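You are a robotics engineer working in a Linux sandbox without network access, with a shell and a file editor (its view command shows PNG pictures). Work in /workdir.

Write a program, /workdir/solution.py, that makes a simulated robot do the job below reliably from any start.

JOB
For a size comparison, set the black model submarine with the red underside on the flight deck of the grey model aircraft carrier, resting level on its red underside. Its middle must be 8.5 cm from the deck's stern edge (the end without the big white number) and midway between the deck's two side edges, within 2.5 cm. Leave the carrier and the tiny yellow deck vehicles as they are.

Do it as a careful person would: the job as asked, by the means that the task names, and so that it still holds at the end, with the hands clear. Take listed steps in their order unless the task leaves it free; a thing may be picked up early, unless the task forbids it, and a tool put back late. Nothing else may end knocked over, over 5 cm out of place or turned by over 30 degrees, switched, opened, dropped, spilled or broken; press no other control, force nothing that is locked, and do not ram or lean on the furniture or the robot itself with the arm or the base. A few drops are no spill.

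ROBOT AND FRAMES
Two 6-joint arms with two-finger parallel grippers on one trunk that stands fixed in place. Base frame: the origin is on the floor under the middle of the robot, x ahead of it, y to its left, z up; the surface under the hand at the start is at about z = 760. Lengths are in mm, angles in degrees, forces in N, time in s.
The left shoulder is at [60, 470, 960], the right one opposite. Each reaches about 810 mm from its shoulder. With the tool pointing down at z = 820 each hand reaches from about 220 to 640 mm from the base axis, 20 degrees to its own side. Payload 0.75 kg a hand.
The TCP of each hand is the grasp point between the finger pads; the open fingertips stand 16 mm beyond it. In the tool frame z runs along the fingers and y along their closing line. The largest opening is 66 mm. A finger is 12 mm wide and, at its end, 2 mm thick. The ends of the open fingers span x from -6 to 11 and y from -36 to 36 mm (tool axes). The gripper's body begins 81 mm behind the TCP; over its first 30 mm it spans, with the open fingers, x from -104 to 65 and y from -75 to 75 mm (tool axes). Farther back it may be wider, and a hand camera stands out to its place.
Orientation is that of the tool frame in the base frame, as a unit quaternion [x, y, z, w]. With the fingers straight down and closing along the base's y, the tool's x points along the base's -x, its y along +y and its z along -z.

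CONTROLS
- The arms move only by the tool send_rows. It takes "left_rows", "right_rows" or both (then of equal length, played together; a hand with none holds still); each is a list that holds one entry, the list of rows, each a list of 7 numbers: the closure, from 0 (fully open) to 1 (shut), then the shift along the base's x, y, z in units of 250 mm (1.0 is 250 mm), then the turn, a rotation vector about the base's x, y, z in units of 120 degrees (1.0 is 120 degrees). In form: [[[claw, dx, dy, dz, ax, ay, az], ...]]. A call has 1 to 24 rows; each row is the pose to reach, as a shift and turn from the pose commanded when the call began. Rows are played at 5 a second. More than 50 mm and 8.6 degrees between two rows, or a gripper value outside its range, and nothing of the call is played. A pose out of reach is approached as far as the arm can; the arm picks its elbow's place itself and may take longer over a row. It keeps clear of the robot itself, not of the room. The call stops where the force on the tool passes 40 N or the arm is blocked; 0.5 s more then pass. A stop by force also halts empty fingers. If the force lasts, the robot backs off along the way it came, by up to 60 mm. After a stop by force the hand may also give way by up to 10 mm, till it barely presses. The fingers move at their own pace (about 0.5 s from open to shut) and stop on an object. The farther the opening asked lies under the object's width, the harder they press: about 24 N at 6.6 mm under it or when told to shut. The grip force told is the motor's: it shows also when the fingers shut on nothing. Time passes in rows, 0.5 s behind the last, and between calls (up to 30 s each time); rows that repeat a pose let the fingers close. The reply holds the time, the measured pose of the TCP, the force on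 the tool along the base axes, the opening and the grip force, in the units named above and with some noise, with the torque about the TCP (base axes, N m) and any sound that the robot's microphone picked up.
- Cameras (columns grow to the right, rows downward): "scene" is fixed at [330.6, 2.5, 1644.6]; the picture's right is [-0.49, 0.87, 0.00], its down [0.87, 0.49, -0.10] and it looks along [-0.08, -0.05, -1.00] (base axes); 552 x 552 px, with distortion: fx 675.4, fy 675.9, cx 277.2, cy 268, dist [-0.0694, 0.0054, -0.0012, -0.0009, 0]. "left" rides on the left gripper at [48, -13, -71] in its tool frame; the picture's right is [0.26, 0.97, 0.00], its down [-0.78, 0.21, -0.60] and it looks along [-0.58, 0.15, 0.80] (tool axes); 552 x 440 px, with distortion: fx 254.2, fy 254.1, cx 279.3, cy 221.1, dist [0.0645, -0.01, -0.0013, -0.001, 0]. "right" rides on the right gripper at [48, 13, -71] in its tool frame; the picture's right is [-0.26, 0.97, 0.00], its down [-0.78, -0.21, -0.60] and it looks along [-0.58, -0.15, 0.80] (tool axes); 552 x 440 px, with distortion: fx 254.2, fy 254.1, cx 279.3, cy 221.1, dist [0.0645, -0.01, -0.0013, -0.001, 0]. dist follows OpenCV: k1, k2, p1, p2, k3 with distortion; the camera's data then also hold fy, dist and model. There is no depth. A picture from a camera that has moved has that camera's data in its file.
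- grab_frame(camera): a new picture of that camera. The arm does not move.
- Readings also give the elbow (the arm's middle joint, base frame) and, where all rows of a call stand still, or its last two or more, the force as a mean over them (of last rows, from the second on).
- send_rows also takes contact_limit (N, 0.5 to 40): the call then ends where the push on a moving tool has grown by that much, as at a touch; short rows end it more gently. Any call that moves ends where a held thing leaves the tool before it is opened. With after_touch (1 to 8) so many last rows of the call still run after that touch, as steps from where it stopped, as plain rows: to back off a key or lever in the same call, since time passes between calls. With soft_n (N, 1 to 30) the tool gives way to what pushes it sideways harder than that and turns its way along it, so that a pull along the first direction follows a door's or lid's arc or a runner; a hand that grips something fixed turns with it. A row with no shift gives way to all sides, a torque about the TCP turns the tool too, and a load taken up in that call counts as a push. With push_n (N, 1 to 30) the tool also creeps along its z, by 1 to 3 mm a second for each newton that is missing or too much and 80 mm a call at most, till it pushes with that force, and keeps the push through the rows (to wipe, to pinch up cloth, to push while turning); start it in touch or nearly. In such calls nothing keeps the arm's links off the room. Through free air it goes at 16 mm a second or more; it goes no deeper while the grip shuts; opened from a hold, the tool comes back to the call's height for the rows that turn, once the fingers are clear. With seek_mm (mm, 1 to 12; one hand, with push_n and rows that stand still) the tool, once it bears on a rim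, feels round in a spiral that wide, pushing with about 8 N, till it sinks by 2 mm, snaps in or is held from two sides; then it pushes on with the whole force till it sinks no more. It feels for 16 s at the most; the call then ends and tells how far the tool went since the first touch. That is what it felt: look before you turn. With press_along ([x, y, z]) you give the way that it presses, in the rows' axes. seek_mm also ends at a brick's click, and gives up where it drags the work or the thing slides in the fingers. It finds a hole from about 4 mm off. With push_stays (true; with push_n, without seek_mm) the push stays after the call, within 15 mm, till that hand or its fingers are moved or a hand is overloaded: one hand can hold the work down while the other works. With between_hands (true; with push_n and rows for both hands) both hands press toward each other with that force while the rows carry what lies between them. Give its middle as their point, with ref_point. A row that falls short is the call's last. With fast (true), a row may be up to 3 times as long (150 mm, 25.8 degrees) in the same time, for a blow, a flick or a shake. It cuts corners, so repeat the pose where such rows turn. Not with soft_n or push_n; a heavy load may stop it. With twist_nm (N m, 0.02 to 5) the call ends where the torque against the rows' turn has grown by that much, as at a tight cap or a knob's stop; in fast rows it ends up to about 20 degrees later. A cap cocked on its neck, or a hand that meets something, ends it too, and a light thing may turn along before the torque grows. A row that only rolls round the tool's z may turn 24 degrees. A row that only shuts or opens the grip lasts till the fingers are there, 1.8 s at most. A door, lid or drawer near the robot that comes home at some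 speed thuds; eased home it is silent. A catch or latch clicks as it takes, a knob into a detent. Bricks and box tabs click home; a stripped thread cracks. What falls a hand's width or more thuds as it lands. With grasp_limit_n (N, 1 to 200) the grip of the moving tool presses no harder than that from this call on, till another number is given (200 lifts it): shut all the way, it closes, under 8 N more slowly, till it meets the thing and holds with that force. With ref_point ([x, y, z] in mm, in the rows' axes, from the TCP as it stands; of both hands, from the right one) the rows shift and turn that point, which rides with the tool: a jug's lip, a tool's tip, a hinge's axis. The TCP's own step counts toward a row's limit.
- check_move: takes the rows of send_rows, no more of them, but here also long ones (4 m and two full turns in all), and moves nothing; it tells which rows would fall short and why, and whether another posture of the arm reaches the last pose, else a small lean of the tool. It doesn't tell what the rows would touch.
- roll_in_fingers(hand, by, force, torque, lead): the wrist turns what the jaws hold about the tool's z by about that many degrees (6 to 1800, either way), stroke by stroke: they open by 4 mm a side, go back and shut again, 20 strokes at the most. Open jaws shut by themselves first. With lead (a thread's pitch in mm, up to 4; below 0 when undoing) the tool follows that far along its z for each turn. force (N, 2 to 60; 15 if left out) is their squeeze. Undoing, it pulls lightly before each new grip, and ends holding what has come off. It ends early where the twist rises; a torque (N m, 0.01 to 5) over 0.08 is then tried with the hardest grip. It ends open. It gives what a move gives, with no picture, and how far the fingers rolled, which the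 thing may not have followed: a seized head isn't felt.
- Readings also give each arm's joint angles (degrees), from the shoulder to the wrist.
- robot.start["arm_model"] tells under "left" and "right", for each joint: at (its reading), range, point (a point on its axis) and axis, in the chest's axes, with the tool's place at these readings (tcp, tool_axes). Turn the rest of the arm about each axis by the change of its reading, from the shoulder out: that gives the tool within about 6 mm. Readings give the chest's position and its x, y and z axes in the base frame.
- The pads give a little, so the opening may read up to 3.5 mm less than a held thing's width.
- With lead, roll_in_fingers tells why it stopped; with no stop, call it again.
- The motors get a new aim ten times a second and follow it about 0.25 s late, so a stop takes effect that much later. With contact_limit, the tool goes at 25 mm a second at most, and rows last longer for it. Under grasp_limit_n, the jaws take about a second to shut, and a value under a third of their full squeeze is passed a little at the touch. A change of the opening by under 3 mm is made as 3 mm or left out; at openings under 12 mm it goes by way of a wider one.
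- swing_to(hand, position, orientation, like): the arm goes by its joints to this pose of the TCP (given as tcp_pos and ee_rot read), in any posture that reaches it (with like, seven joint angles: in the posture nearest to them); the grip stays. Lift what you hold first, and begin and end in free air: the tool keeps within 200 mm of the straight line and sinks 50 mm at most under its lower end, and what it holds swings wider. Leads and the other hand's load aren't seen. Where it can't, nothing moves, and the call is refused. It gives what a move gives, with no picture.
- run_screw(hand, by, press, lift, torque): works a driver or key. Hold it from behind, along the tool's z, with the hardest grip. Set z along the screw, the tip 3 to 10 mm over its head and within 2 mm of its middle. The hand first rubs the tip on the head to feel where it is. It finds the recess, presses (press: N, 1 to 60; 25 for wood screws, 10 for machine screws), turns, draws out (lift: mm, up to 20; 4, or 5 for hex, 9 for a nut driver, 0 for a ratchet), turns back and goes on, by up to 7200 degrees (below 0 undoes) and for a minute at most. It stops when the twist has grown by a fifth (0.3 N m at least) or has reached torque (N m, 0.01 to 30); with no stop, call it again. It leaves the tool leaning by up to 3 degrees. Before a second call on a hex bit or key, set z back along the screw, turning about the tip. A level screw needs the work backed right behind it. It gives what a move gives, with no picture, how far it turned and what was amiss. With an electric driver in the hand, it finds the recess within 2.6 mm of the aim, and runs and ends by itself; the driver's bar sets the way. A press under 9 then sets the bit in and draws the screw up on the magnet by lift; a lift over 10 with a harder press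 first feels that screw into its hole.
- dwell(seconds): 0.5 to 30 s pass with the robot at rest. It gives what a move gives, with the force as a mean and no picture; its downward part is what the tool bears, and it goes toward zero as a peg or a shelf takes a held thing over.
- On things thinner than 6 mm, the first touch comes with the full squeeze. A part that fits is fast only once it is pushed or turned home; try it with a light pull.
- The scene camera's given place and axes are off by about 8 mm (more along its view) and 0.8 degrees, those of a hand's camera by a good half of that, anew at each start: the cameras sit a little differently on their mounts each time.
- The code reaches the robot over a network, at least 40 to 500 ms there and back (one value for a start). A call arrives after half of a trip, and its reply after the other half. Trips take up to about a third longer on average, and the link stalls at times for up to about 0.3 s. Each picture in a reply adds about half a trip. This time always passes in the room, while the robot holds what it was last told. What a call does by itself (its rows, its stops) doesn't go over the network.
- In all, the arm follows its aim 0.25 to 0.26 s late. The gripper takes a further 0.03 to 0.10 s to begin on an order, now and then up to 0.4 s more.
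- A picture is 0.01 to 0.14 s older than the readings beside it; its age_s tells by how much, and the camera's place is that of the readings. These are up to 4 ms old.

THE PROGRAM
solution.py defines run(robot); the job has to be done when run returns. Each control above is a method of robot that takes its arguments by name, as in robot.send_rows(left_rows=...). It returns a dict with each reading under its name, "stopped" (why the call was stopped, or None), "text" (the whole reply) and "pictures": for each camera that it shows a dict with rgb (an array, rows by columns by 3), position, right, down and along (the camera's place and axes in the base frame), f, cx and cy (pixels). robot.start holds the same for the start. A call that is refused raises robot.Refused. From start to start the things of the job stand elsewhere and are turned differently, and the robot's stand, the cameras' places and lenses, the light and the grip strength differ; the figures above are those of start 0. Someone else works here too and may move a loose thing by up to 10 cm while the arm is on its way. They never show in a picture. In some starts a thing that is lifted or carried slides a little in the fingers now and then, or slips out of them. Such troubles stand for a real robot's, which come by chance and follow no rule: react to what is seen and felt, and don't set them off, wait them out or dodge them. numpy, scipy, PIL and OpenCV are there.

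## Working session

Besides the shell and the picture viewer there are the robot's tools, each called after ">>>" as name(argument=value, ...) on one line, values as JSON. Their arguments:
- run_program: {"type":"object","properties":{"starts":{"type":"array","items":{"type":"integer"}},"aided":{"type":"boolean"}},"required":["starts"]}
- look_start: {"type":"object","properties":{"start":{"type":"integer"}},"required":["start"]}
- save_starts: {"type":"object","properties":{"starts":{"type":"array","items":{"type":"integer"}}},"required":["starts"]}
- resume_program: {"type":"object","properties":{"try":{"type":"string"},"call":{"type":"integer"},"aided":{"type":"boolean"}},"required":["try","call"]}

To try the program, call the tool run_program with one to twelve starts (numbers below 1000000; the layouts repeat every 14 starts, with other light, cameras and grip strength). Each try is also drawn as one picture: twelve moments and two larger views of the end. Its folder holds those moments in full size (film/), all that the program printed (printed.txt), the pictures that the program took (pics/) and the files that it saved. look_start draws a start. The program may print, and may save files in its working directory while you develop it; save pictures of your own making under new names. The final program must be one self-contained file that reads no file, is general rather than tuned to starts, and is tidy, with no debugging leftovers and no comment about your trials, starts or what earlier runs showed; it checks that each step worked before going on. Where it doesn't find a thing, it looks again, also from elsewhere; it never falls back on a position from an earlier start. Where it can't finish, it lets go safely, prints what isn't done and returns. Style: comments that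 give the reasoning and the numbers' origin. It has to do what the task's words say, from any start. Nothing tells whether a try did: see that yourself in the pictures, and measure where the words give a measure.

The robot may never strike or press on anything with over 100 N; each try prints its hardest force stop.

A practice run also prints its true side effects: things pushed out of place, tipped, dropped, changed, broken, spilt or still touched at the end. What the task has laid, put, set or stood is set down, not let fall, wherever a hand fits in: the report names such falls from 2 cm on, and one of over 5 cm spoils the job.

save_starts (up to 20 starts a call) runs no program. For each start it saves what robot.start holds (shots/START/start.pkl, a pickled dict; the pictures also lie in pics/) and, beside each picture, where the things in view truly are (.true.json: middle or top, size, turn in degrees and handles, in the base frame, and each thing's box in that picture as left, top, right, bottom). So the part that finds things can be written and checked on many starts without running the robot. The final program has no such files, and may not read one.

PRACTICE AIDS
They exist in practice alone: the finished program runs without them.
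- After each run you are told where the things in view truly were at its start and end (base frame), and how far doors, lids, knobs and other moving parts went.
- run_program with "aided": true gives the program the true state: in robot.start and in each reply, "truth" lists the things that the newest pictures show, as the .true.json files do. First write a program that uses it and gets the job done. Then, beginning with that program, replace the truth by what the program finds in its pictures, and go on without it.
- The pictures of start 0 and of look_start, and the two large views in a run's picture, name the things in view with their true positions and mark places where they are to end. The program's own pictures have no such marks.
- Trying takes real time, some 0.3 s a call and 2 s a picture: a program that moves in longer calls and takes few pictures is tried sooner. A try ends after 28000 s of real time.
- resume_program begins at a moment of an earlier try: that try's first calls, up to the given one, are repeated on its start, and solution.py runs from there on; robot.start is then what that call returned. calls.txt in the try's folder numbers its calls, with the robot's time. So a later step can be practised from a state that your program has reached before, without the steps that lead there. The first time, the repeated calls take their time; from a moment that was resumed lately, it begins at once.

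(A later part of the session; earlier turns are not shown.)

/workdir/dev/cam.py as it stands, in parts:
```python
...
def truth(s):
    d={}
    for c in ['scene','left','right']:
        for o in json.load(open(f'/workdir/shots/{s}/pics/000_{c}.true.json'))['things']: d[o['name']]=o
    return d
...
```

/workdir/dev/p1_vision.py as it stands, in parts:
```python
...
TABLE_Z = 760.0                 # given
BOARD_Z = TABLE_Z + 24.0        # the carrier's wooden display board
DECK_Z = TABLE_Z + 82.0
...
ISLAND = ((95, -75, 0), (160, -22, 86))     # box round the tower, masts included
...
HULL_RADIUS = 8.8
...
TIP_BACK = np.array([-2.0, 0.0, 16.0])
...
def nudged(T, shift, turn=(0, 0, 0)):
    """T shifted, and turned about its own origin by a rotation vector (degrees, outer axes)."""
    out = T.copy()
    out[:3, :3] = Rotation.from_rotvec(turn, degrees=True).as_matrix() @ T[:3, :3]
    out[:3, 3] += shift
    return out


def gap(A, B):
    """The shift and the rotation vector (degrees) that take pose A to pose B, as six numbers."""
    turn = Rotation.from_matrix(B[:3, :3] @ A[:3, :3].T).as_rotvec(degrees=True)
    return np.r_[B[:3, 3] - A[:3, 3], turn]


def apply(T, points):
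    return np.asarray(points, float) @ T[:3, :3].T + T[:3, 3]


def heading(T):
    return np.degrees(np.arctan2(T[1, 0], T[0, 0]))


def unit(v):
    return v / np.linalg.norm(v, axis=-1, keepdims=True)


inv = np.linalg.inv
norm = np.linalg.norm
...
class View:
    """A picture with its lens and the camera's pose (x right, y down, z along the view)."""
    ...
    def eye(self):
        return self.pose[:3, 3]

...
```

View /workdir/dev/t.png

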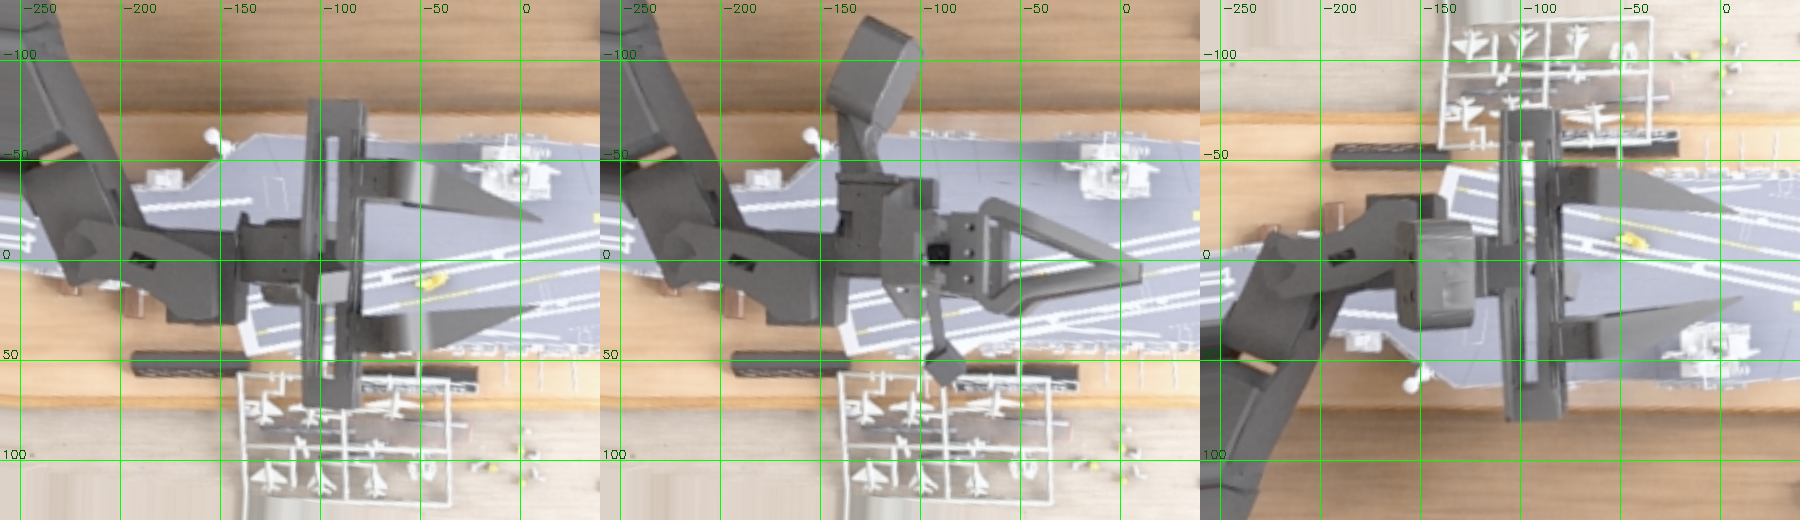

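```bash
cd /workdir; cat > dev/p2_arm.py <<'E'


# ---------------------------------------------------------------------------------------------
# The arm
# ---------------------------------------------------------------------------------------------
FULL_OPENING = 66.0
JOINTS = [0, 1, 3, 4, 5, 6]     # the third of the seven readings belongs to no joint
# Friction: after a reversal a joint stands still until its command has moved on by twice this
# (degrees; command minus reading).  At the shoulder that makes some 25 mm of height.
PLAY = np.array([0.18, 1.1, 0.5, 0.1, 0.15, 0.1])
# Likely errors of the joint readings (degrees): most of the stated 2 to 6 arise in the wrist.
OFFSET_SIGMA = np.array([1.0, 1.0, 1.0, 3.0, 3.0, 3.0])
WRIST = 200.0                   # from the TCP back to the wrist's centre
WRIST_REACH = 596.0             # from the shoulder; at 606 the elbow is straight and useless


class Trouble(Exception):
    """A step did not work out; the message says which."""


class Hand:
    """One arm with its gripper and camera.  Poses are the true ones, as far as they are known."""

    def __init__(self, link, side):
        self.link, self.side = link, side
        start = link.robot.start
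        model = start["arm_model"][side]
        chest = pose(start["chest position"])
        chest[:3, :3] = np.array(start["chest axes"]).T
        self.home = np.array(model["at"])[JOINTS]
        self.limits = np.array(model["range"])[JOINTS].T
        self.pivots = apply(chest, np.array(model["point"])[JOINTS])
        self.axes = unit(np.array(model["axis"])[JOINTS] @ chest[:3, :3].T)
        tool = pose(model["tcp"])
        tool[:3, :3] = Rotation.from_matrix(np.array(model["tool_axes"]).T).as_matrix()
        self.home_pose = chest @ tool
        self.shoulder = self.pivots[1]
        self.mount = inv(self.read_pose) @ View(start["pictures"][side]).pose
        self.stated_mount = self.mount
        self.offsets = np.zeros(6)      # true joint angles minus their readings
        self.slack = np.zeros(6)        # where each joint stands in its play, -1 to 1
        self.closure = 0.0
        self.surveyed = False

    def reading(self, name):
        return np.array(self.link.last[f"{self.side}_{name}"], float)

    @property
    def read_pose(self):
        T = pose(self.reading("tcp_pos"))
        T[:3, :3] = Rotation.from_quat(self.reading("ee_rot")).as_matrix()
        return T

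    @property
    def joints(self):
        return self.reading("joint angles")[JOINTS]

    @property
    def opening(self):
        return float(self.reading("grip_width"))

    def pose_with(self, offsets):
        q = self.joints
        return self.forward(q + offsets)[0] @ inv(self.forward(q)[0]) @ self.read_pose

    @property
    def pose(self):
        return self.pose_with(self.offsets)

    def forward(self, q):
        """The tool's pose at joint angles q, and its Jacobian (mm and degrees per degree)."""
        turns = Rotation.from_rotvec(self.axes * (q - self.home)[:, None], degrees=True)
        T, axes, pivots = np.eye(4), [], []
        for turn, axis, pivot in zip(turns.as_matrix(), self.axes, self.pivots):
            axes.append(T[:3, :3] @ axis)
            pivots.append(apply(T, pivot))
            joint = np.eye(4)
            joint[:3, :3], joint[:3, 3] = turn, pivot - turn @ pivot
            T = T @ joint
        T = T @ self.home_pose
        return T, np.c_[np.radians(np.cross(axes, T[:3, 3] - pivots)), axes].T

    def stretch(self, T):
        return norm(apply(T, (0, 0, -WRIST)) - self.shoulder)

    def solve(self, target, margin=0.0):
        """Joint readings that put the tool truly at target, or None.

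        The elbow is up and the wrist bent down, as at the start, so that no move between two
        solutions passes the straight wrist, where the forearm would have to spin.
        """
        if self.stretch(target) > WRIST_REACH + 7:
            return None
        way = apply(target, (0, 0, -WRIST)) - self.shoulder
        home_way = apply(self.home_pose, (0, 0, -WRIST)) - self.shoulder
        bearing = np.degrees(np.arctan2(way[1], way[0]) - np.arctan2(home_way[1], home_way[0]))
        q = np.array([self.home[0] + bearing * self.axes[0, 2], 35.0, 70.0, 0.0, 60.0, 0.0])
        last_turn = inv(self.forward(q)[0]) @ target
        q[5] = -heading(last_turn)
        for _ in range(40):
            T, J = self.forward(q)
            miss = gap(T, target)
            if abs(miss).max() < 0.01:
                break
            step = np.linalg.solve(J.T @ J + 1e-4 * np.eye(6), J.T @ miss)
            q += step * min(1.0, 20 / abs(step).max())
        else:
            return None
        if q[4] < 0:
            q += (0, 0, 0, 180, -2 * q[4], 180)
        q = (q - self.offsets + 180) % 360 - 180
        within = (q > self.limits[0] + margin).all() and (q < self.limits[1] - margin).all()
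        return q if within and q[2] > 15 and q[4] > 3 * margin and abs(q[3]) < 110 else None

    def drawn_in(self, T):
        """T, moved level towards the shoulder as far as it takes to come within reach."""
        way = unit((self.shoulder - apply(T, (0, 0, -WRIST))) * (1, 1, 0))
        for _ in range(40):
            if self.stretch(T) < WRIST_REACH:
                break
            T = nudged(T, 2 * way)
        return T

    def send(self, steps, **options):
        """Play shifts and turns (mm, degrees) from the commanded pose; returns why it stopped."""
        rows = [[self.closure, *(step[:3] / 250), *(step[3:] / 120)] for step in steps]
        self.link.last = self.link.robot.send_rows(
            **{f"{self.side}_rows": [np.array(rows).tolist()]}, **options)
        return self.link.last["stopped"]

    def move(self, target, speed=120.0, by_joints=False, **options):
        """One go at target (speed in mm/s), in a straight line or with the joints turning evenly.

        The command leads by the play that each joint has to cross, so that small moves and
        reversals arrive too.  Returns why the move was stopped, or None.
        """
        q0, q1 = self.joints, self.solve(target)
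        if q1 is None:
            raise Trouble(f"the {self.side} hand cannot reach {target[:3, 3].round()}")
        q1 = q1 + self.solve_bias()
        way = np.sign(q1 - q0) * (abs(q1 - q0) > 0.08)
        # Four fifths only: falling short is made good by the next go, overshooting is not.
        lead = PLAY * abs(way) * (np.where(abs(q1 - q0) > 1, 1.0, 0.8) * way - self.slack)
        lead *= lead * way > 0
        begin = self.forward(q0 + self.offsets)[0]
        whole = gap(begin, self.forward(q1 + lead + self.offsets)[0])
        # Rows last 0.2 s and may differ by 50 mm and 8.6 degrees.
        count = int(np.ceil(max(norm(whole[:3]) / (0.2 * speed), norm(whole[3:]) / 6, 1)))
        if by_joints:
            count = max(count, int(np.ceil(abs(q1 - q0).max() / 3)))
            path = [self.forward(q0 + (q1 + lead - q0) * k / count + self.offsets)[0]
                    for k in range(count + 1)]
        else:
            path = [nudged(begin, *np.split(whole * k / count, 2)) for k in range(count + 1)]
        path += path[-1:] * 2           # time to settle
        stopped = None
        while len(path) > 1 and not stopped:
            stopped = self.send([gap(path[0], T) for T in path[1:21]], **options)
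            path = path[20:]
        moved = self.joints - q0
        self.slack = np.where(abs(moved) > 0.4, np.sign(moved),
                              np.clip(self.slack + (q1 + lead - q0 - moved) / PLAY, -1, 1))
        return stopped

    def solve_bias(self):
        """The readings' rounding and the model's error here, so that moves are purely relative."""
        T, J = self.forward(self.joints)
        return np.linalg.solve(J.T @ J + 0.01 * np.eye(6), J.T @ gap(self.read_pose, T))

    def go(self, target, tolerance=6.0, **options):
        """Move through free air until the TCP is within tolerance (mm) of target."""
        for _ in range(4):
            stopped = self.move(target, **options)
            self.link.note('   go', self.side, target[:3, 3].round(), 'miss', gap(self.pose, target).round(1), stopped, self.reading('contact_force'), self.joints)  #DBG
            if stopped:
                raise Trouble(f"the {self.side} hand was stopped: {stopped}")
            if norm(gap(self.pose, target)[:3]) < tolerance:
                return
            options["by_joints"] = False
        if norm(gap(self.pose, target)[:3]) > tolerance + 10:
            raise Trouble(f"the {self.side} hand does not get to {target[:3, 3].round()}")

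    def set_opening(self, width, seconds=0.8, **options):
        """Open or shut the fingers evenly over that time."""
        begin = 1 - self.opening / FULL_OPENING
        self.closure = float(np.clip(1 - width / FULL_OPENING, 0, 1))
        closures = np.linspace(begin, self.closure, max(round(seconds / 0.2), 1) + 1)[1:]
        rows = [[float(np.clip(c, 0, 1)), 0, 0, 0, 0, 0, 0] for c in [*closures, self.closure]]
        self.link.last = self.link.robot.send_rows(**{f"{self.side}_rows": [rows]}, **options)
        self.link.note('   opening', width, self.opening, self.reading('gripper_force'), self.link.last['stopped'])  #DBG

    def look(self):
        """A picture, with the camera placed by what is known of the arm and the mount."""
        view = self.link.picture(self.side)
        view.read_pose = view.pose
        view.pose = self.tool_at(view) @ self.mount
        return view

    def tool_at(self, view):
        """The tool's pose when the picture was taken: the arm may have crept since its reading."""
        return self.pose @ inv(self.read_pose) @ view.read_pose @ inv(self.stated_mount)


class Link:
    """The robot and its newest readings."""

    def __init__(self, robot):
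        self.robot, self.last = robot, robot.start
        self.log = []; self.notes = open('notes.txt', 'w'); self.truth = robot.start.get('truth')  #DBG

    def picture(self, camera):
        reply = self.robot.grab_frame(camera=camera)  #DBG
        import pickle; self.truth = reply.get('truth'); self.log.append(dict(tag=camera + ' %.0f' % self.last['t'], cam=camera, pic=reply['pictures'][camera], truth=self.truth, read={k: v for k, v in self.last.items() if k not in ('pictures', 'text', 'arm_model')})); pickle.dump(self.log, open('log.pkl', 'wb'))  #DBG
        self.note('PIC', len(self.log) - 1, camera, [(o['centre'], o['yaw'], o['tilt']) for o in (self.truth or []) if o['name'] == 'model submarine'])  #DBG
        return View(reply['pictures'][camera])  #DBG
        return View(self.robot.grab_frame(camera=camera)["pictures"][camera])

    def note(self, *a):  #DBG
        with np.printoptions(suppress=True, precision=1, floatmode='fixed', linewidth=200): print('%5.1f' % self.last['t'], *a, file=self.notes, flush=True)  #DBG
E
cat > dev/p3_plan.py <<'E'


# ---------------------------------------------------------------------------------------------
# Choosing a grasp
# ---------------------------------------------------------------------------------------------
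# What the gripper has to keep off, as boxes in the deck frame.
OBSTACLES = np.array([
    ((-114, -119, -90), (522, 93, BOARD_Z - DECK_Z)),       # display board, plus 1.5 mm
    ((-88, -58, -90), (35, 55, 0)),                         # hull and deck: aft,
    ((35, -86, -90), (330, 90, 0)),                         # amidships,
    ((330, -62, -90), (478, 25, 0)),                        # bow
    ((-8, -58, 0), (8, -43, 12)),                           # gun mount on the starboard edge
    ((305, -82, 0), (330, -62, 45)),                        # radar mast
    ((160, -10, 0), (275, 25, 22)),                         # the yellow vehicles
    ISLAND], float)
TIP_GAP = 1.0       # the lowest fingertip corner is aimed this far above the table


def gripper_points(opening):
    """Points on the gripper's skin (tool frame), from side views of it."""
    def block(near, far, rows):
        # Each end is (x0, x1, y0, y1, z); both sides of the tool are filled.
        layers = np.linspace(near, far, rows)
        return [(x, side * y, z) for x0, x1, y0, y1, z in layers for side in (1, -1)
                for x in np.linspace(x0, x1, 3) for y in np.linspace(y0, y1, 3)]

    w = opening / 2
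    return np.array(block((-2, 8, w, w + 2, 16), (-28, 24, w, w + 28, -56), 19)     # fingers
                    + block((-33, 18, 0, 77, -80), (-33, 18, 0, 77, -108), 3)       # their rail
                    + block((35, 63, 0, 24, -70), (35, 63, 0, 24, -95), 2)          # camera
                    + block((-104, -62, 0, 23, -95), (-118, -62, 0, 23, -135), 3)   # bracket
                    + block((-38, 38, 0, 38, -125), (-38, 38, 0, 38, -235), 4))     # wrist


def clearance(tool, opening, deck):
    """The least gap to carrier and table, after allowing 3 degrees of error about the tips."""
    local = gripper_points(opening)
    points = apply(inv(deck) @ tool, local)[:, None]
    outside = np.maximum(OBSTACLES[:, 0] - points, points - OBSTACLES[:, 1])
    distance = (norm(np.maximum(outside, 0), axis=-1) + np.minimum(outside.max(-1), 0)).min(1)
    distance = np.minimum(distance, points[:, 0, 2] + DECK_Z - TABLE_Z)
    return (distance - 0.05 * (16 - local[:, 2])).min()


class Grasp:
    """The fingers close across the hull, the hand leaning along it by pitch and across by roll.

    The camera looks 36 degrees off the fingers, so with a pitch near that it looks straight down
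    on hull and deck; leaning also brings the wrist up to 115 mm nearer to the shoulder, without
    which a far carrier is out of reach.  `turn` says which end of the hull the camera is over
    and `along` where the hull is taken: astern of the sail, which begins 27 mm before the middle.
    """

    def __init__(self, hand, turn, pitch, roll, along, opening):
        self.hand, self.opening, self.turn = hand, opening, turn
        self.lean = pose(roll=roll) @ pose(yaw=turn, pitch=pitch) @ pose(roll=180)
        tips = [TIP_BACK + (0, side * opening / 2, 0) + (0, max(side, 0) * 2 + min(side, 0) * 2, 0)
                for side in (1, -1)]
        # Slide the hand down the plane midway between its fingers, which holds the hull's axis,
        # till the lower tip is just above the table.
        down = pose(roll=roll)[:3, :3] @ (0, 0, -1)
        tip_middle = apply(self.lean, TIP_BACK)
        drop = tip_middle[2] - apply(self.lean, tips)[:, 2].min()
        self.depth = (HULL_RADIUS - TIP_GAP - drop) / -down[2]      # of the tips, past the axis
        self.in_sub = nudged(self.lean, (along, 0, 0) + self.depth * down
                             - (tip_middle @ down) * down)
        self.cost = (abs(roll) + 0.4 * abs(pitch - 30) + 0.3 * abs(along + 5)
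                     + 0.7 * (40 - opening))
        self.text = f"{hand.side} turn {turn} pitch {pitch} roll {roll} along {along} open {opening} depth {self.depth:.1f}"  #DBG

    def works_at(self, sub, deck):
        """Whether the hand can come down on the hull there, and go up again, touching nothing."""
        tool = sub @ self.in_sub
        above = self.hand.drawn_in(nudged(tool, (0, 0, 100)))
        return (self.hand.stretch(tool) < WRIST_REACH
                and all(clearance(nudged(tool, (0, 0, z)), self.opening, deck) > 0
                        for z in (0, 15, 40))
                and all(self.hand.solve(T, margin=3.0) is not None for T in (tool, above)))


def all_grasps(hands):
    grasps = [Grasp(hand, turn, pitch, roll, along, opening)
              for hand in hands for turn in (0, 180) for pitch in (10, 20, 25, 30, 35)
              for roll in range(-20, 21, 5) for along in (10, -5, -20) for opening in (40, 34, 28)]
    # The tips have to pass the hull's widest line by more than the error of the height.
    return sorted((g for g in grasps if g.depth > 2.5), key=lambda g: g.cost)


def resting(place, yaw, surface):
    return pose((place[0], place[1], surface + HULL_RADIUS), yaw)


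def plan_move(grasps, sub, goals, deck):
    """The cheapest (grasp, goal) that works both where the submarine is and at one of the goals."""
    for grasp in grasps:
        reached = [goal for goal in goals if grasp.hand.stretch(goal @ grasp.in_sub) < WRIST_REACH]
        if reached and grasp.works_at(sub, deck):
            for goal in reached:
                if grasp.works_at(goal, deck):
                    return grasp, goal
    return None
E
cat > dev/build.sh <<'E'
#!/bin/bash
# build.sh [final] : dev build keeps the #DBG lines
cd /workdir
if [ "$1" = final ]; then cat dev/p1_vision.py dev/p2_arm.py dev/p3_plan.py dev/p4_task.py | grep -v '#DBG' > solution.py
else cat dev/p1_vision.py dev/p2_arm.py dev/p3_plan.py ${1:-dev/p4_task.py} > solution.py; fi
cp solution.py dev/sol.py; python3 -m py_compile dev/sol.py
E
chmod +x dev/build.sh; echo > dev/empty.py; dev/build.sh dev/empty.py
cat > dev/t4.py <<'E'
import sys,time,pickle;sys.path.insert(0,'/workdir/dev')
from sol import *
from cam import truth
import os;os.chdir('/tmp')
class R:pass
for s in range(14):
    r=R();r.start=pickle.load(open(f'/workdir/shots/{s}/start.pkl','rb'));T=truth(s);link=Link(r);hands=[Hand(link,h) for h in('left','right')]
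    deck=pose(T['aft flight deck']['top'],T['aft flight deck']['yaw']+180);sub=resting(T['model submarine']['centre'],T['model submarine']['yaw']+180,760)
    t=time.time();G=all_grasps(hands);goal=resting(deck[:3,3],heading(deck),DECK_Z);p=plan_move(G,sub,[goal],deck)
    print(s,(inv(deck)@sub)[:2,3].round(),p and (p[0].text,p[0].hand.solve(sub@p[0].in_sub).round(),p[0].hand.solve(goal@p[0].in_sub).round()),round(time.time()-t,1))
E
python3 dev/t4.py | sed 's/array//g'
```

```text
0 [   0. -163.] ('left turn 0 pitch 30 roll 0 along -5 open 40 depth 7.8', ([ 58.,  39.,  96.,  39.,  25., 115.]), ([ 43.,  49.,  57.,  26.,  55., 122.])) 0.2
1 [ 115. -157.] ('left turn 0 pitch 20 roll 5 along -5 open 40 depth 5.9', ([  51.,   24.,  121.,  -24.,   17., -153.]), ([ 18.,  -2., 137.,  12.,  25., 142.])) 0.3
2 [ 147. -171.] ('left turn 0 pitch 35 roll 10 along -20 open 40 depth 4.0', ([ 59.,  65.,  44.,  17.,  38., 136.]), ([ 37.,  60.,  37.,  27.,  57., 114.])) 0.3
3 [ -14. -166.] ('left turn 0 pitch 30 roll 0 along -5 open 40 depth 7.8', ([ 48.,  36., 102.,  47.,  27.,  98.]), ([ 36.,  50.,  54.,  28.,  60., 115.])) 0.2
4 [  86. -189.] ('left turn 0 pitch 20 roll 0 along -5 open 40 depth 7.8', ([  54.,   21.,  127.,  -15.,   13., -157.]), ([ 14.,  -0., 136.,  21.,  29., 132.])) 0.2
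5 [   0. -175.] ('left turn 0 pitch 35 roll 10 along -20 open 40 depth 4.0', ([50., 41., 93., 50., 20., 93.]), ([ 37.,  60.,  37.,  27.,  57., 114.])) 0.2
6 [  94. -141.] ('left turn 0 pitch 20 roll 10 along -5 open 28 depth 5.1', ([ 61.,  61.,  47.,   2.,  50., 149.]), ([ 45.,  59.,  35.,   8.,  65., 131.])) 0.5
7 [ 123. -174.] ('left turn 0 pitch 30 roll 0 along -5 open 40 depth 7.8', ([ 58.,  52.,  69.,  26.,  37., 130.]), ([ 36.,  50.,  54.,  28.,  60., 115.])) 0.2
8 [ 124. -171.] ('left turn 0 pitch 20 roll 0 along -5 open 40 depth 7.8', ([  51.,   19.,  130.,  -12.,   11., -162.]), ([  8.,  -7., 144.,  25.,  29., 122.])) 0.3
9 [   6. -160.] ('left turn 0 pitch 30 roll 0 along -5 open 40 depth 7.8', ([ 58.,  39.,  94.,  38.,  26., 116.]), ([ 43.,  49.,  57.,  26.,  55., 122.])) 0.2
10 [ 161. -162.] ('left turn 0 pitch 25 roll 5 along -5 open 40 depth 5.9', ([ 64.,  46.,  77.,  12.,  32., 144.]), ([ 37.,  34.,  83.,  23.,  46., 113.])) 0.2
11 [  67. -176.] ('left turn 0 pitch 30 roll 0 along -5 open 40 depth 7.8', ([ 55.,  44.,  85.,  34.,  30., 118.]), ([ 36.,  50.,  54.,  28.,  60., 115.])) 0.2
12 [ 118. -198.] ('left turn 0 pitch 30 roll 0 along -5 open 40 depth 7.8', ([ 60.,  49.,  75.,  27.,  33., 131.]), ([ 36.,  50.,  54.,  28.,  60., 115.])) 0.2
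13 [ -24. -142.] ('left turn 0 pitch 30 roll 15 along -5 open 34 depth 3.0', ([ 54.,  38.,  97.,  29.,  14., 113.]), ([ 43.,  49.,  57.,  18.,  44., 120.])) 0.5
```

```bash
cd /workdir; ls; ls dev runs; cat dev/build.sh; cat dev/p1_vision.py
```

```text
dev
pics
runs
shots
solution.py
start0
dev:
T_scene.npy
__pycache__
ba.py
build.sh
cam.py
deck0.py
deckres.pkl
e1.py
e2.py
e3.py
empty.py
fing.py
fing2.py
fr.py
kin.py
lib0.py
m_left_a.png
m_left_b.png
m_right_a.png
m_right_b.png
m_scene_a.png
m_scene_b.png
mk1.py
mk2.py
mont.py
p1_vision.py
p2_arm.py
p3_plan.py
showlog.py
sol.py
t.png
t1.py
t2.png
t2.py
t3.py
t4.py

runs:
002_start7
003_start0
004_start10
004_start11
004_start3
004_start8
004_start9
005_start3
#!/bin/bash
# build.sh [final] : dev build keeps the #DBG lines
cd /workdir
if [ "$1" = final ]; then cat dev/p1_vision.py dev/p2_arm.py dev/p3_plan.py dev/p4_task.py | grep -v '#DBG' > solution.py
else cat dev/p1_vision.py dev/p2_arm.py dev/p3_plan.py ${1:-dev/p4_task.py} > solution.py; fi
cp solution.py dev/sol.py; python3 -m py_compile dev/sol.py
"""Set the model submarine on the aft flight deck of the model aircraft carrier.

The arm's readings are off by several millimetres and degrees, while the hull is only 18 mm
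thick.  So the scene camera gives rough places only, and every fine move is aimed with the
hand's own camera: the fingertips show where that camera sits, the deck's paint shows how the
hand truly stands, and the submarine's outline shows where it lies, on the table or in the grip.
"""
import cv2
import numpy as np
from scipy.ndimage import map_coordinates
from scipy.optimize import least_squares
from scipy.spatial.transform import Rotation

# ---------------------------------------------------------------------------------------------
# Shapes, in mm, measured on the models from rectified pictures.
# ---------------------------------------------------------------------------------------------
TABLE_Z = 760.0                 # given
BOARD_Z = TABLE_Z + 24.0        # the carrier's wooden display board
DECK_Z = TABLE_Z + 82.0

# Deck frame: x to the bow, y to port, z up.  Its origin is the spot that the job names: 85 mm
# from the stern edge and midway between the side edges (which lie 51 mm to either side there).
DECK_OUTLINE = [(-87, 30), (-51, 27), (-50, 34), (-21, 35), (-16, 51), (211, 51), (298, 62),
                (310, 19), (424, 5), (474, -5), (475, -36), (411, -49), (339, -49), (294, -85),
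                (37, -76), (34, -55), (-49, -45), (-64, -35), (-84, -28)]
DECK_PAINT = [  # (width, middle line) of each white or yellow mark
    (2.8, [(-80.7, 5.0), (45.7, 15.6), (289.1, 56.4)]),
    (2.6, [(-77.4, -1.1), (67.6, 1.2), (292.5, 45.8)]),
    (3.0, [(-62.6, -12.5), (66.1, -13.8), (295.3, 28.8)]),
    (3.0, [(-51.8, -19.0), (64.4, -22.3), (296.4, 23.1)]),
    (3.0, [(40.9, 21.4), (289.1, 62.1)]),
    (3.0, [(92.4, 47.5), (158.2, 42.8)]),
    (4.0, [(293.8, 5.1), (421.8, 3.1)]),
    (4.0, [(295.5, -41.3), (437.5, -30.1)]),
    (3.0, [(-86.6, 29.8), (-83.6, -27.6)]),
    (6.5, [(62.7, -31.0), (71.4, -31.0)]),
    (6.0, [(40.8, 30.8), (53.8, 32.2)])]
ISLAND = ((95, -75, 0), (160, -22, 86))     # box round the tower, masts included

# Submarine frame: x to its bow, z through the sail, the origin in the middle of the hull's axis.
HULL_X = [-65, -55, -45, -35, -25, 50, 56, 62, 67, 71, 73.5, 75]
HULL_R = [1.5, 5.0, 7.3, 8.5, 8.8, 8.8, 8.5, 7.6, 6.2, 4.3, 2.6, 0.0]
HULL_RADIUS = 8.8
STERN_PLANES = (-63.0, -56.0, 12.0)         # red: aft edge, fore edge, half span

# Tool frame: corners of the fingertip on the +y side, with y counted from its gripping face.
TIP_FRONT = np.array([8.0, 0.0, 16.0])
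TIP_BACK = np.array([-2.0, 0.0, 16.0])
FINGER_EDGES = [(TIP_FRONT + (4.0, 10.6, -20), TIP_FRONT + (0, 2, 0)), (TIP_FRONT, TIP_BACK),
                (TIP_BACK, TIP_BACK + (-6.9, 1.9, -20))]


# ---------------------------------------------------------------------------------------------
# Geometry.  A pose is a 4 x 4 matrix.
# ---------------------------------------------------------------------------------------------
def pose(place=(0, 0, 0), yaw=0.0, pitch=0.0, roll=0.0):
    """Turned about z by yaw, then about its x by roll, then nose up by pitch (degrees)."""
    T = np.eye(4)
    T[:3, :3] = Rotation.from_euler("ZXY", [yaw, roll, -pitch], degrees=True).as_matrix()
    T[:3, 3] = place
    return T


def nudged(T, shift, turn=(0, 0, 0)):
    """T shifted, and turned about its own origin by a rotation vector (degrees, outer axes)."""
    out = T.copy()
    out[:3, :3] = Rotation.from_rotvec(turn, degrees=True).as_matrix() @ T[:3, :3]
    out[:3, 3] += shift
    return out


def gap(A, B):
    """The shift and the rotation vector (degrees) that take pose A to pose B, as six numbers."""
    turn = Rotation.from_matrix(B[:3, :3] @ A[:3, :3].T).as_rotvec(degrees=True)
    return np.r_[B[:3, 3] - A[:3, 3], turn]


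def apply(T, points):
    return np.asarray(points, float) @ T[:3, :3].T + T[:3, 3]


def heading(T):
    return np.degrees(np.arctan2(T[1, 0], T[0, 0]))


def unit(v):
    return v / np.linalg.norm(v, axis=-1, keepdims=True)


inv = np.linalg.inv
norm = np.linalg.norm


class Raster:
    """A grid of points on a plane z = 0, for looking at that plane from straight above."""

    def __init__(self, x0, x1, y0, y1, step):
        x, y = np.meshgrid(np.arange(x0, x1, step), np.arange(y0, y1, step))
        self.points = np.stack([x, y, np.zeros_like(x)], -1).astype(float)
        self.x, self.y, self.step = self.points[..., 0], self.points[..., 1], step

    def polygon(self, corners):
        pixels = (np.array(corners) - self.points[0, 0, :2]) / self.step
        mask = np.zeros(self.x.shape, np.uint8)
        return cv2.fillPoly(mask, [np.round(pixels).astype(np.int32)], 1) > 0


def blur(image, sigma):
    return cv2.GaussianBlur(image.astype(np.float32), (0, 0), sigma)


# ---------------------------------------------------------------------------------------------
# Pictures
# ---------------------------------------------------------------------------------------------
class View:
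    """A picture with its lens and the camera's pose (x right, y down, z along the view)."""

    def __init__(self, picture):
        self.rgb = picture["rgb"].astype(np.float32)
        self.focal = np.array([picture["f"], picture.get("fy", picture["f"])])
        self.centre = np.array([picture["cx"], picture["cy"]])
        self.dist = picture.get("dist", np.zeros(5))
        axes = np.array([picture["right"], picture["down"], picture["along"]], float).T
        self.pose = pose(picture["position"])
        self.pose[:3, :3] = Rotation.from_matrix(axes).as_matrix()

    @property
    def eye(self):
        return self.pose[:3, 3]

    def project(self, points):
        local = (points - self.eye) @ self.pose[:3, :3]
        depth = np.maximum(local[..., 2], 1.0)
        # Far outside the picture the distortion polynomial would fold points back into it.
        x, y = (np.clip(local[..., k] / depth, -1.5, 1.5) for k in (0, 1))
        k1, k2, p1, p2, k3 = self.dist
        r2 = x * x + y * y
        radial = 1 + r2 * (k1 + r2 * (k2 + r2 * k3))
        bent = np.stack([x * radial + 2 * p1 * x * y + p2 * (r2 + 2 * x * x),
                         y * radial + p1 * (r2 + 2 * y * y) + 2 * p2 * x * y], -1)
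        return bent * self.focal + self.centre

    def inside(self, pixels, margin=1):
        size = np.array(self.rgb.shape[1::-1])
        return ((pixels >= margin) & (pixels <= size - 1 - margin)).all(-1)

    def rectify(self, points):
        """The colours seen at a grid of points, and which of the points are in the picture."""
        pixels = self.project(points).astype(np.float32)
        colours = cv2.remap(self.rgb, pixels, None, cv2.INTER_LINEAR,
                            borderMode=cv2.BORDER_REPLICATE)
        return colours, self.inside(pixels)


def sample(image, pixels):
    return map_coordinates(image, [pixels[..., 1], pixels[..., 0]], order=1, mode="nearest")


def with_normals(view, points, outward):
    """Pixels of outline points, and their outward unit normals in the picture."""
    pixels = view.project(points)
    return pixels, unit(view.project(points + 0.1 * outward) - pixels)


def fit_outline(view, brightness, outline, sigma, reaches, least_step):
    """Move a dark thing's outline onto the edges in the picture.

    outline(x) gives pixels and outward normals for the corrections x, whose expected sizes are
    sigma.  Each round looks `reach` pixels either way for the steepest rise in brightness.
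    Returns x, and which outline points then lie on an edge and which are in the picture.
    """
    x = np.zeros(len(sigma))
    for reach in reaches:
        pixels, normals = outline(x)
        offsets = np.arange(-reach, reach + 0.1, 0.25)
        line = pixels[:, None] + offsets[:, None] * normals[:, None]
        rise = (sample(brightness, line + normals[:, None])
                - sample(brightness, line - normals[:, None]))
        best = (rise * (1 - 0.4 * (offsets / reach) ** 2)).argmax(1)
        edge = line[np.arange(len(line)), best]
        seen = view.inside(pixels, 3)
        found = seen & (rise[np.arange(len(line)), best] > least_step)

        def misses(x):
            return ((outline(x)[0] - edge) * normals).sum(1)

        def residuals(x):
            # A Cauchy loss on the edges alone: strays count little, the prior stays quadratic.
            miss = misses(x)[found] / (0.25 * reach)
            return np.r_[np.sign(miss) * np.sqrt(np.log1p(miss ** 2)), x / sigma]

        x = least_squares(residuals, x, x_scale=sigma, max_nfev=12).x
    return x, found & (abs(misses(x)) < 1.2), seen


# ------------------------------------------- the deck ----------------------------------------
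class DeckPlan(Raster):
    """The deck's paint, drawn from the stern up to x = bow_end."""

    def __init__(self, bow_end, step):
        super().__init__(-100, bow_end, -90, 70, step)
        self.paint = np.zeros(self.x.shape, np.float32)
        for width, corners in DECK_PAINT:
            for a, b in zip(np.array(corners[:-1]), np.array(corners[1:])):
                t = unit(b - a)
                along = (self.points[..., :2] - a) @ t
                across = (self.points[..., :2] - a) @ (-t[1], t[0])
                cover = (np.clip((width / 2 - abs(across)) / step + 0.5, 0, 1)
                         * np.clip(np.minimum(along, norm(b - a) - along) / step + 0.7, 0, 1))
                self.paint = np.maximum(self.paint, cover.astype(np.float32))
        (x0, _, _), (x1, y1, _) = ISLAND
        island = (self.x > x0) & (self.x < x1) & (self.y < y1)
        self.flat = self.polygon(DECK_OUTLINE) & ~island
        # Zero on average, so that a surface that is bright all over scores nothing.
        self.pattern = (blur(self.paint, 1.5 / step) - blur(self.paint, 5 / step)) * self.flat


AFT_DECK = DeckPlan(220, 1.0)       # as much as a hand's camera sees
WHOLE_DECK = DeckPlan(480, 1.0)
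ROUGH_DECK = DeckPlan(300, 2.0)


def painted(view, points, step):
    """Thin bright marks (0 to 1) at a grid of points, the level round them, and what is seen."""
    colours, seen = view.rectify(points)
    red = np.ascontiguousarray(colours[..., 0])     # white and yellow both stand out in red
    size = int(9 / step) | 1                        # wider than any mark
    ground = cv2.morphologyEx(red, cv2.MORPH_OPEN, np.ones((size, size), np.uint8))
    full = np.minimum(0.7 * ground + 15, np.maximum(255 - ground, 30))
    return np.clip((red - ground) / full, 0, 1) * seen, ground, seen


def search_deck(view, plan, guess, span, turns):
    """Best match of the paint for each turn, within span of the guess; the best ones first."""
    area = Raster(-100 - span, plan.x.max() + span + 1, -90 - span, 70 + span, plan.step)
    matches = []
    for turn in turns:
        turned = guess @ pose(yaw=turn)
        marks = painted(view, apply(turned, area.points), plan.step)[0]
        scores = cv2.matchTemplate(blur(marks, 1 / plan.step), plan.pattern, cv2.TM_CCORR)
        _, score, _, (i, j) = cv2.minMaxLoc(scores)
        matches.append((score, turned @ pose((i * plan.step - span, j * plan.step - span, 0))))
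    return [match for _, match in sorted(matches, key=lambda m: -m[0])]


def fit_deck(view, plan, guess, shift_sigma, turn_sigma):
    """Align the paint with the picture in all six axes, turning about the camera.

    Returns the deck's pose as this camera sees it, the correlation, and the area used (mm2).
    """
    prior = np.repeat([shift_sigma, np.radians(turn_sigma)], 3) ** -2.0
    in_camera = inv(view.pose) @ guess
    x = np.zeros(6)
    for sigma in [3.0] * 6 + [2.0] * 6 + [1.2] * 6:
        deck = nudged(view.pose, x[:3], np.degrees(x[3:])) @ in_camera
        points = apply(deck, plan.points)
        marks, ground, seen = painted(view, points, plan.step)
        if (seen & plan.flat).sum() < 2000:
            return deck, 0.0, 0
        # Fingers, arms and the submarine are much darker than the deck; so is the floor astern.
        lit = (ground > 0.55 * np.percentile(ground[seen & plan.flat], 70)) | (plan.x < -78)
        use = (cv2.erode((seen & lit).astype(np.uint8), np.ones((5, 5))) > 0) & plan.flat
        cover = blur(use, sigma) + 1e-3
        image, model = blur(marks * use, sigma) / cover, blur(plan.paint * use, sigma) / cover
        if use.sum() < 2000 or min(model[use].std(), image[use].std()) < 0.01:
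            return deck, 0.0, 0
        gain, bias = np.polyfit(model[use], image[use], 1)
        miss = image[use] - gain * model[use] - bias
        # How the model's brightness along each ray changes as the deck moves in space.
        rays, up = points[use] - view.eye, deck[:3, 2]
        slope = np.stack(np.gradient(model)[::-1], -1)[use] @ deck[:3, :2].T
        slope -= np.outer((slope * rays).sum(1) / (rays @ up), up)
        J = -gain * np.c_[slope, np.cross(rays, slope)]
        # Blurred samples are not independent: about 4 pi sigma^2 of them count as one.
        noise = max(1.5 * miss.std(), 0.02)
        weighted = J.T / (noise ** 2 + miss ** 2) / (4 * np.pi * sigma ** 2)
        x += np.linalg.solve(weighted @ J + np.diag(prior), weighted @ miss - prior * x)
    return deck, np.corrcoef(model[use], image[use])[0, 1], int(use.sum())


def deck_in_scene(view):
    """The deck's pose in a scene picture, at any place and turn before the robot, or None."""
    rough = search_deck(view, ROUGH_DECK, pose((450, 0, DECK_Z)), 560, range(0, 360, 3))
    fits = []
    for guess in rough[:3]:
        guess = search_deck(view, AFT_DECK, guess, 12, (-2, -1, 0, 1, 2))[0]
        fits.append(fit_deck(view, WHOLE_DECK, guess, 8.0, 0.8))    # the camera's stated errors
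    deck, match, area = max(fits, key=lambda fit: fit[1])
    if match < 0.6 or area < 12000:
        return None
    # The deck's height is known better than its distance from the camera.
    ray = deck[:3, 3] - view.eye
    return pose(view.eye + ray * (DECK_Z - view.eye[2]) / ray[2], heading(deck))


def deck_in_hand_view(view, guess, span):
    """The deck's pose as a hand's camera sees it, within span of the guess, or None."""
    starts = search_deck(view, AFT_DECK, guess, span, range(-10, 11, 2))[:3]
    deck, match, area = max((fit_deck(view, AFT_DECK, start, 20.0, 6.0) for start in starts),
                            key=lambda fit: fit[1])
    return deck if match > 0.8 and area > 4000 else None


# ----------------------------------------- the fingers ---------------------------------------
def camera_shift(view, opening):
    """How far a hand's camera sits from its stated place (view in the tool frame), or None."""
    t = np.linspace(0.15, 0.85, 10)[:, None]
    points = np.concatenate([a + t * (b - a) for a, b in FINGER_EDGES]) + (0, opening / 2, 0)
    ways = np.repeat([unit(b - a) for a, b in FINGER_EDGES], len(t), 0)
    points, ways = np.r_[points, points * (1, -1, 1)], np.r_[ways, -ways * (1, -1, 1)]
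    outward = np.cross(unit(points - view.eye), ways)
    brightness = blur(np.log(view.rgb.mean(2) + 15), 0.8)

    # Try every shift up to 18 mm, four times the stated error, and refine the best.
    shifts = np.stack(np.meshgrid(*[np.arange(-18.0, 18.1)] * 3), -1).reshape(-1, 1, 3)
    pixels, normals = view.project(points - shifts), with_normals(view, points, outward)[1]
    rise = sample(brightness, pixels + 2 * normals) - sample(brightness, pixels - 2 * normals)
    rough = shifts[np.clip(rise, -0.3, 0.4).mean(1).argmax(), 0]
    x, on_edge, _ = fit_outline(view, brightness,
                                lambda x: with_normals(view, points - rough - x, outward),
                                np.full(3, 3.0), (3, 2, 2), 0.08)
    return rough + x if on_edge.reshape(2, -1).mean(1).min() > 0.55 else None


# ---------------------------------------- the submarine --------------------------------------
def redness(rgb):
    """About 0.45 on the red paint, 0 on anything grey and under 0.15 on wood."""
    r, g, b = np.moveaxis(rgb, -1, 0)
    return (r - 2 * g + b) / (r + g + b + 30)


def lightness(rgb):
    """Falls by 1.5 or more from wood or deck to either hull colour, little between the two."""
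    return np.log(rgb + 8) @ np.float32([1.0, 1.5, -0.5])


def search_sub(view, frame, area, turns):
    """Best (score, pose) of a dark hull with red stern planes on the plane z = 0 of frame."""
    colours, seen = view.rectify(apply(frame, area.points))
    red = np.clip((redness(colours) - 0.12) / 0.2, 0, 1) * seen
    # Against wood the hull is told by its lack of colour, against the grey deck by its darkness.
    warmth = (colours[..., 0] - colours[..., 2]) / (colours[..., 0] + colours[..., 2] + 10)
    grey = np.clip((0.25 - warmth) / 0.15, 0, 1) * np.clip((190 - colours[..., 1]) / 60, 0, 1)
    disc = cv2.getStructuringElement(cv2.MORPH_ELLIPSE, (int(30 / area.step) | 1,) * 2)
    dark = np.clip(cv2.morphologyEx(lightness(colours), cv2.MORPH_BLACKHAT, disc) - 0.3, 0, 1)
    hulls = [np.maximum(hull, red) * seen for hull in (grey, dark)]

    def mean_over(image, part, rim):
        kernel = part / part.sum() - rim / rim.sum()
        return np.maximum(cv2.filter2D(image.astype(np.float32), -1, kernel.astype(np.float32),
                                       borderType=cv2.BORDER_CONSTANT), 0)

    half = area.step * np.ceil(85 / area.step)
    stamp = Raster(-half, half + 0.1, -half, half + 0.1, area.step).points
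    aft, fore, span = STERN_PLANES
    best = (0.0, frame)
    for turn in turns:
        x, y, _ = np.moveaxis(apply(pose(yaw=-turn), stamp), -1, 0)
        out = np.hypot(y, np.maximum(x - 75, 0)) - np.interp(x, HULL_X, HULL_R)
        body, rim = (out < -1) & (x > fore), (out > 2) & (out < 9) & (x > fore + 5)
        planes = (x > aft - 1) & (x < fore + 1) & (abs(y) > 4) & (abs(y) < span)
        astern = (x > aft - 14) & (x < aft - 5) & (abs(y) < span)
        scores = (np.maximum(*(mean_over(hull, body, rim) for hull in hulls))
                  * np.sqrt(mean_over(red, planes, astern)))
        j, i = np.unravel_index(scores.argmax(), scores.shape)
        if scores[j, i] > best[0]:
            best = (scores[j, i], frame @ pose(area.points[j, i], turn))
    return best


def sub_outline(view, sub):
    """Pixels and outward normals: both flanks, then the bow's cap, then the stern planes."""
    x = np.r_[np.arange(-50.0, 56, 4), 58, 62, 65, 68, 70.5, 72.5, 74]
    radius = np.interp(x, HULL_X, HULL_R)
    taper = np.interp(x - 0.5, HULL_X, HULL_R) - np.interp(x + 0.5, HULL_X, HULL_R)
    eye = apply(inv(sub), view.eye)
    toward = unit(eye * (0, 1, 1))
    # On each cross section, the two points where the line of sight grazes the hull.
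    sine = np.clip((radius - taper * (eye[0] - x)) / norm(eye[1:]), -0.95, 0.95)[:, None]
    points, outward = [], []
    for side in (1, -1):
        radial = sine * toward + side * np.sqrt(1 - sine ** 2) * np.cross((1, 0, 0), toward)
        points.append(np.outer(x, (1, 0, 0)) + radius[:, None] * radial)
        outward.append(radial + np.outer(taper, (1, 0, 0)))
    aft, fore, span = STERN_PLANES
    for y in (-10.5, -9, -7.5, 7.5, 9, 10.5):
        points.append([(aft, y, 0), (fore, y, 0)])
        outward.append([(-1, 0, 0), (1, 0, 0)])
    points, outward = np.concatenate(points), unit(np.concatenate(outward))
    return with_normals(view, apply(sub, points), outward @ sub[:3, :3].T)


def fit_sub(view, guess, sigma, reaches):
    """Refine the submarine's pose; sigma for its own x, y, z, yaw and pitch.

    Returns the pose and the share of the outline in the picture that lies on edges.
    """
    def moved(x):
        return guess @ pose(x[:3], x[3], x[4])

    x, on_edge, seen = fit_outline(view, blur(lightness(view.rgb), 0.7),
                                   lambda x: sub_outline(view, moved(x)),
                                   np.array(sigma, float), reaches, 0.25)
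    return moved(x), on_edge.sum() / max(seen.sum(), 30)
```

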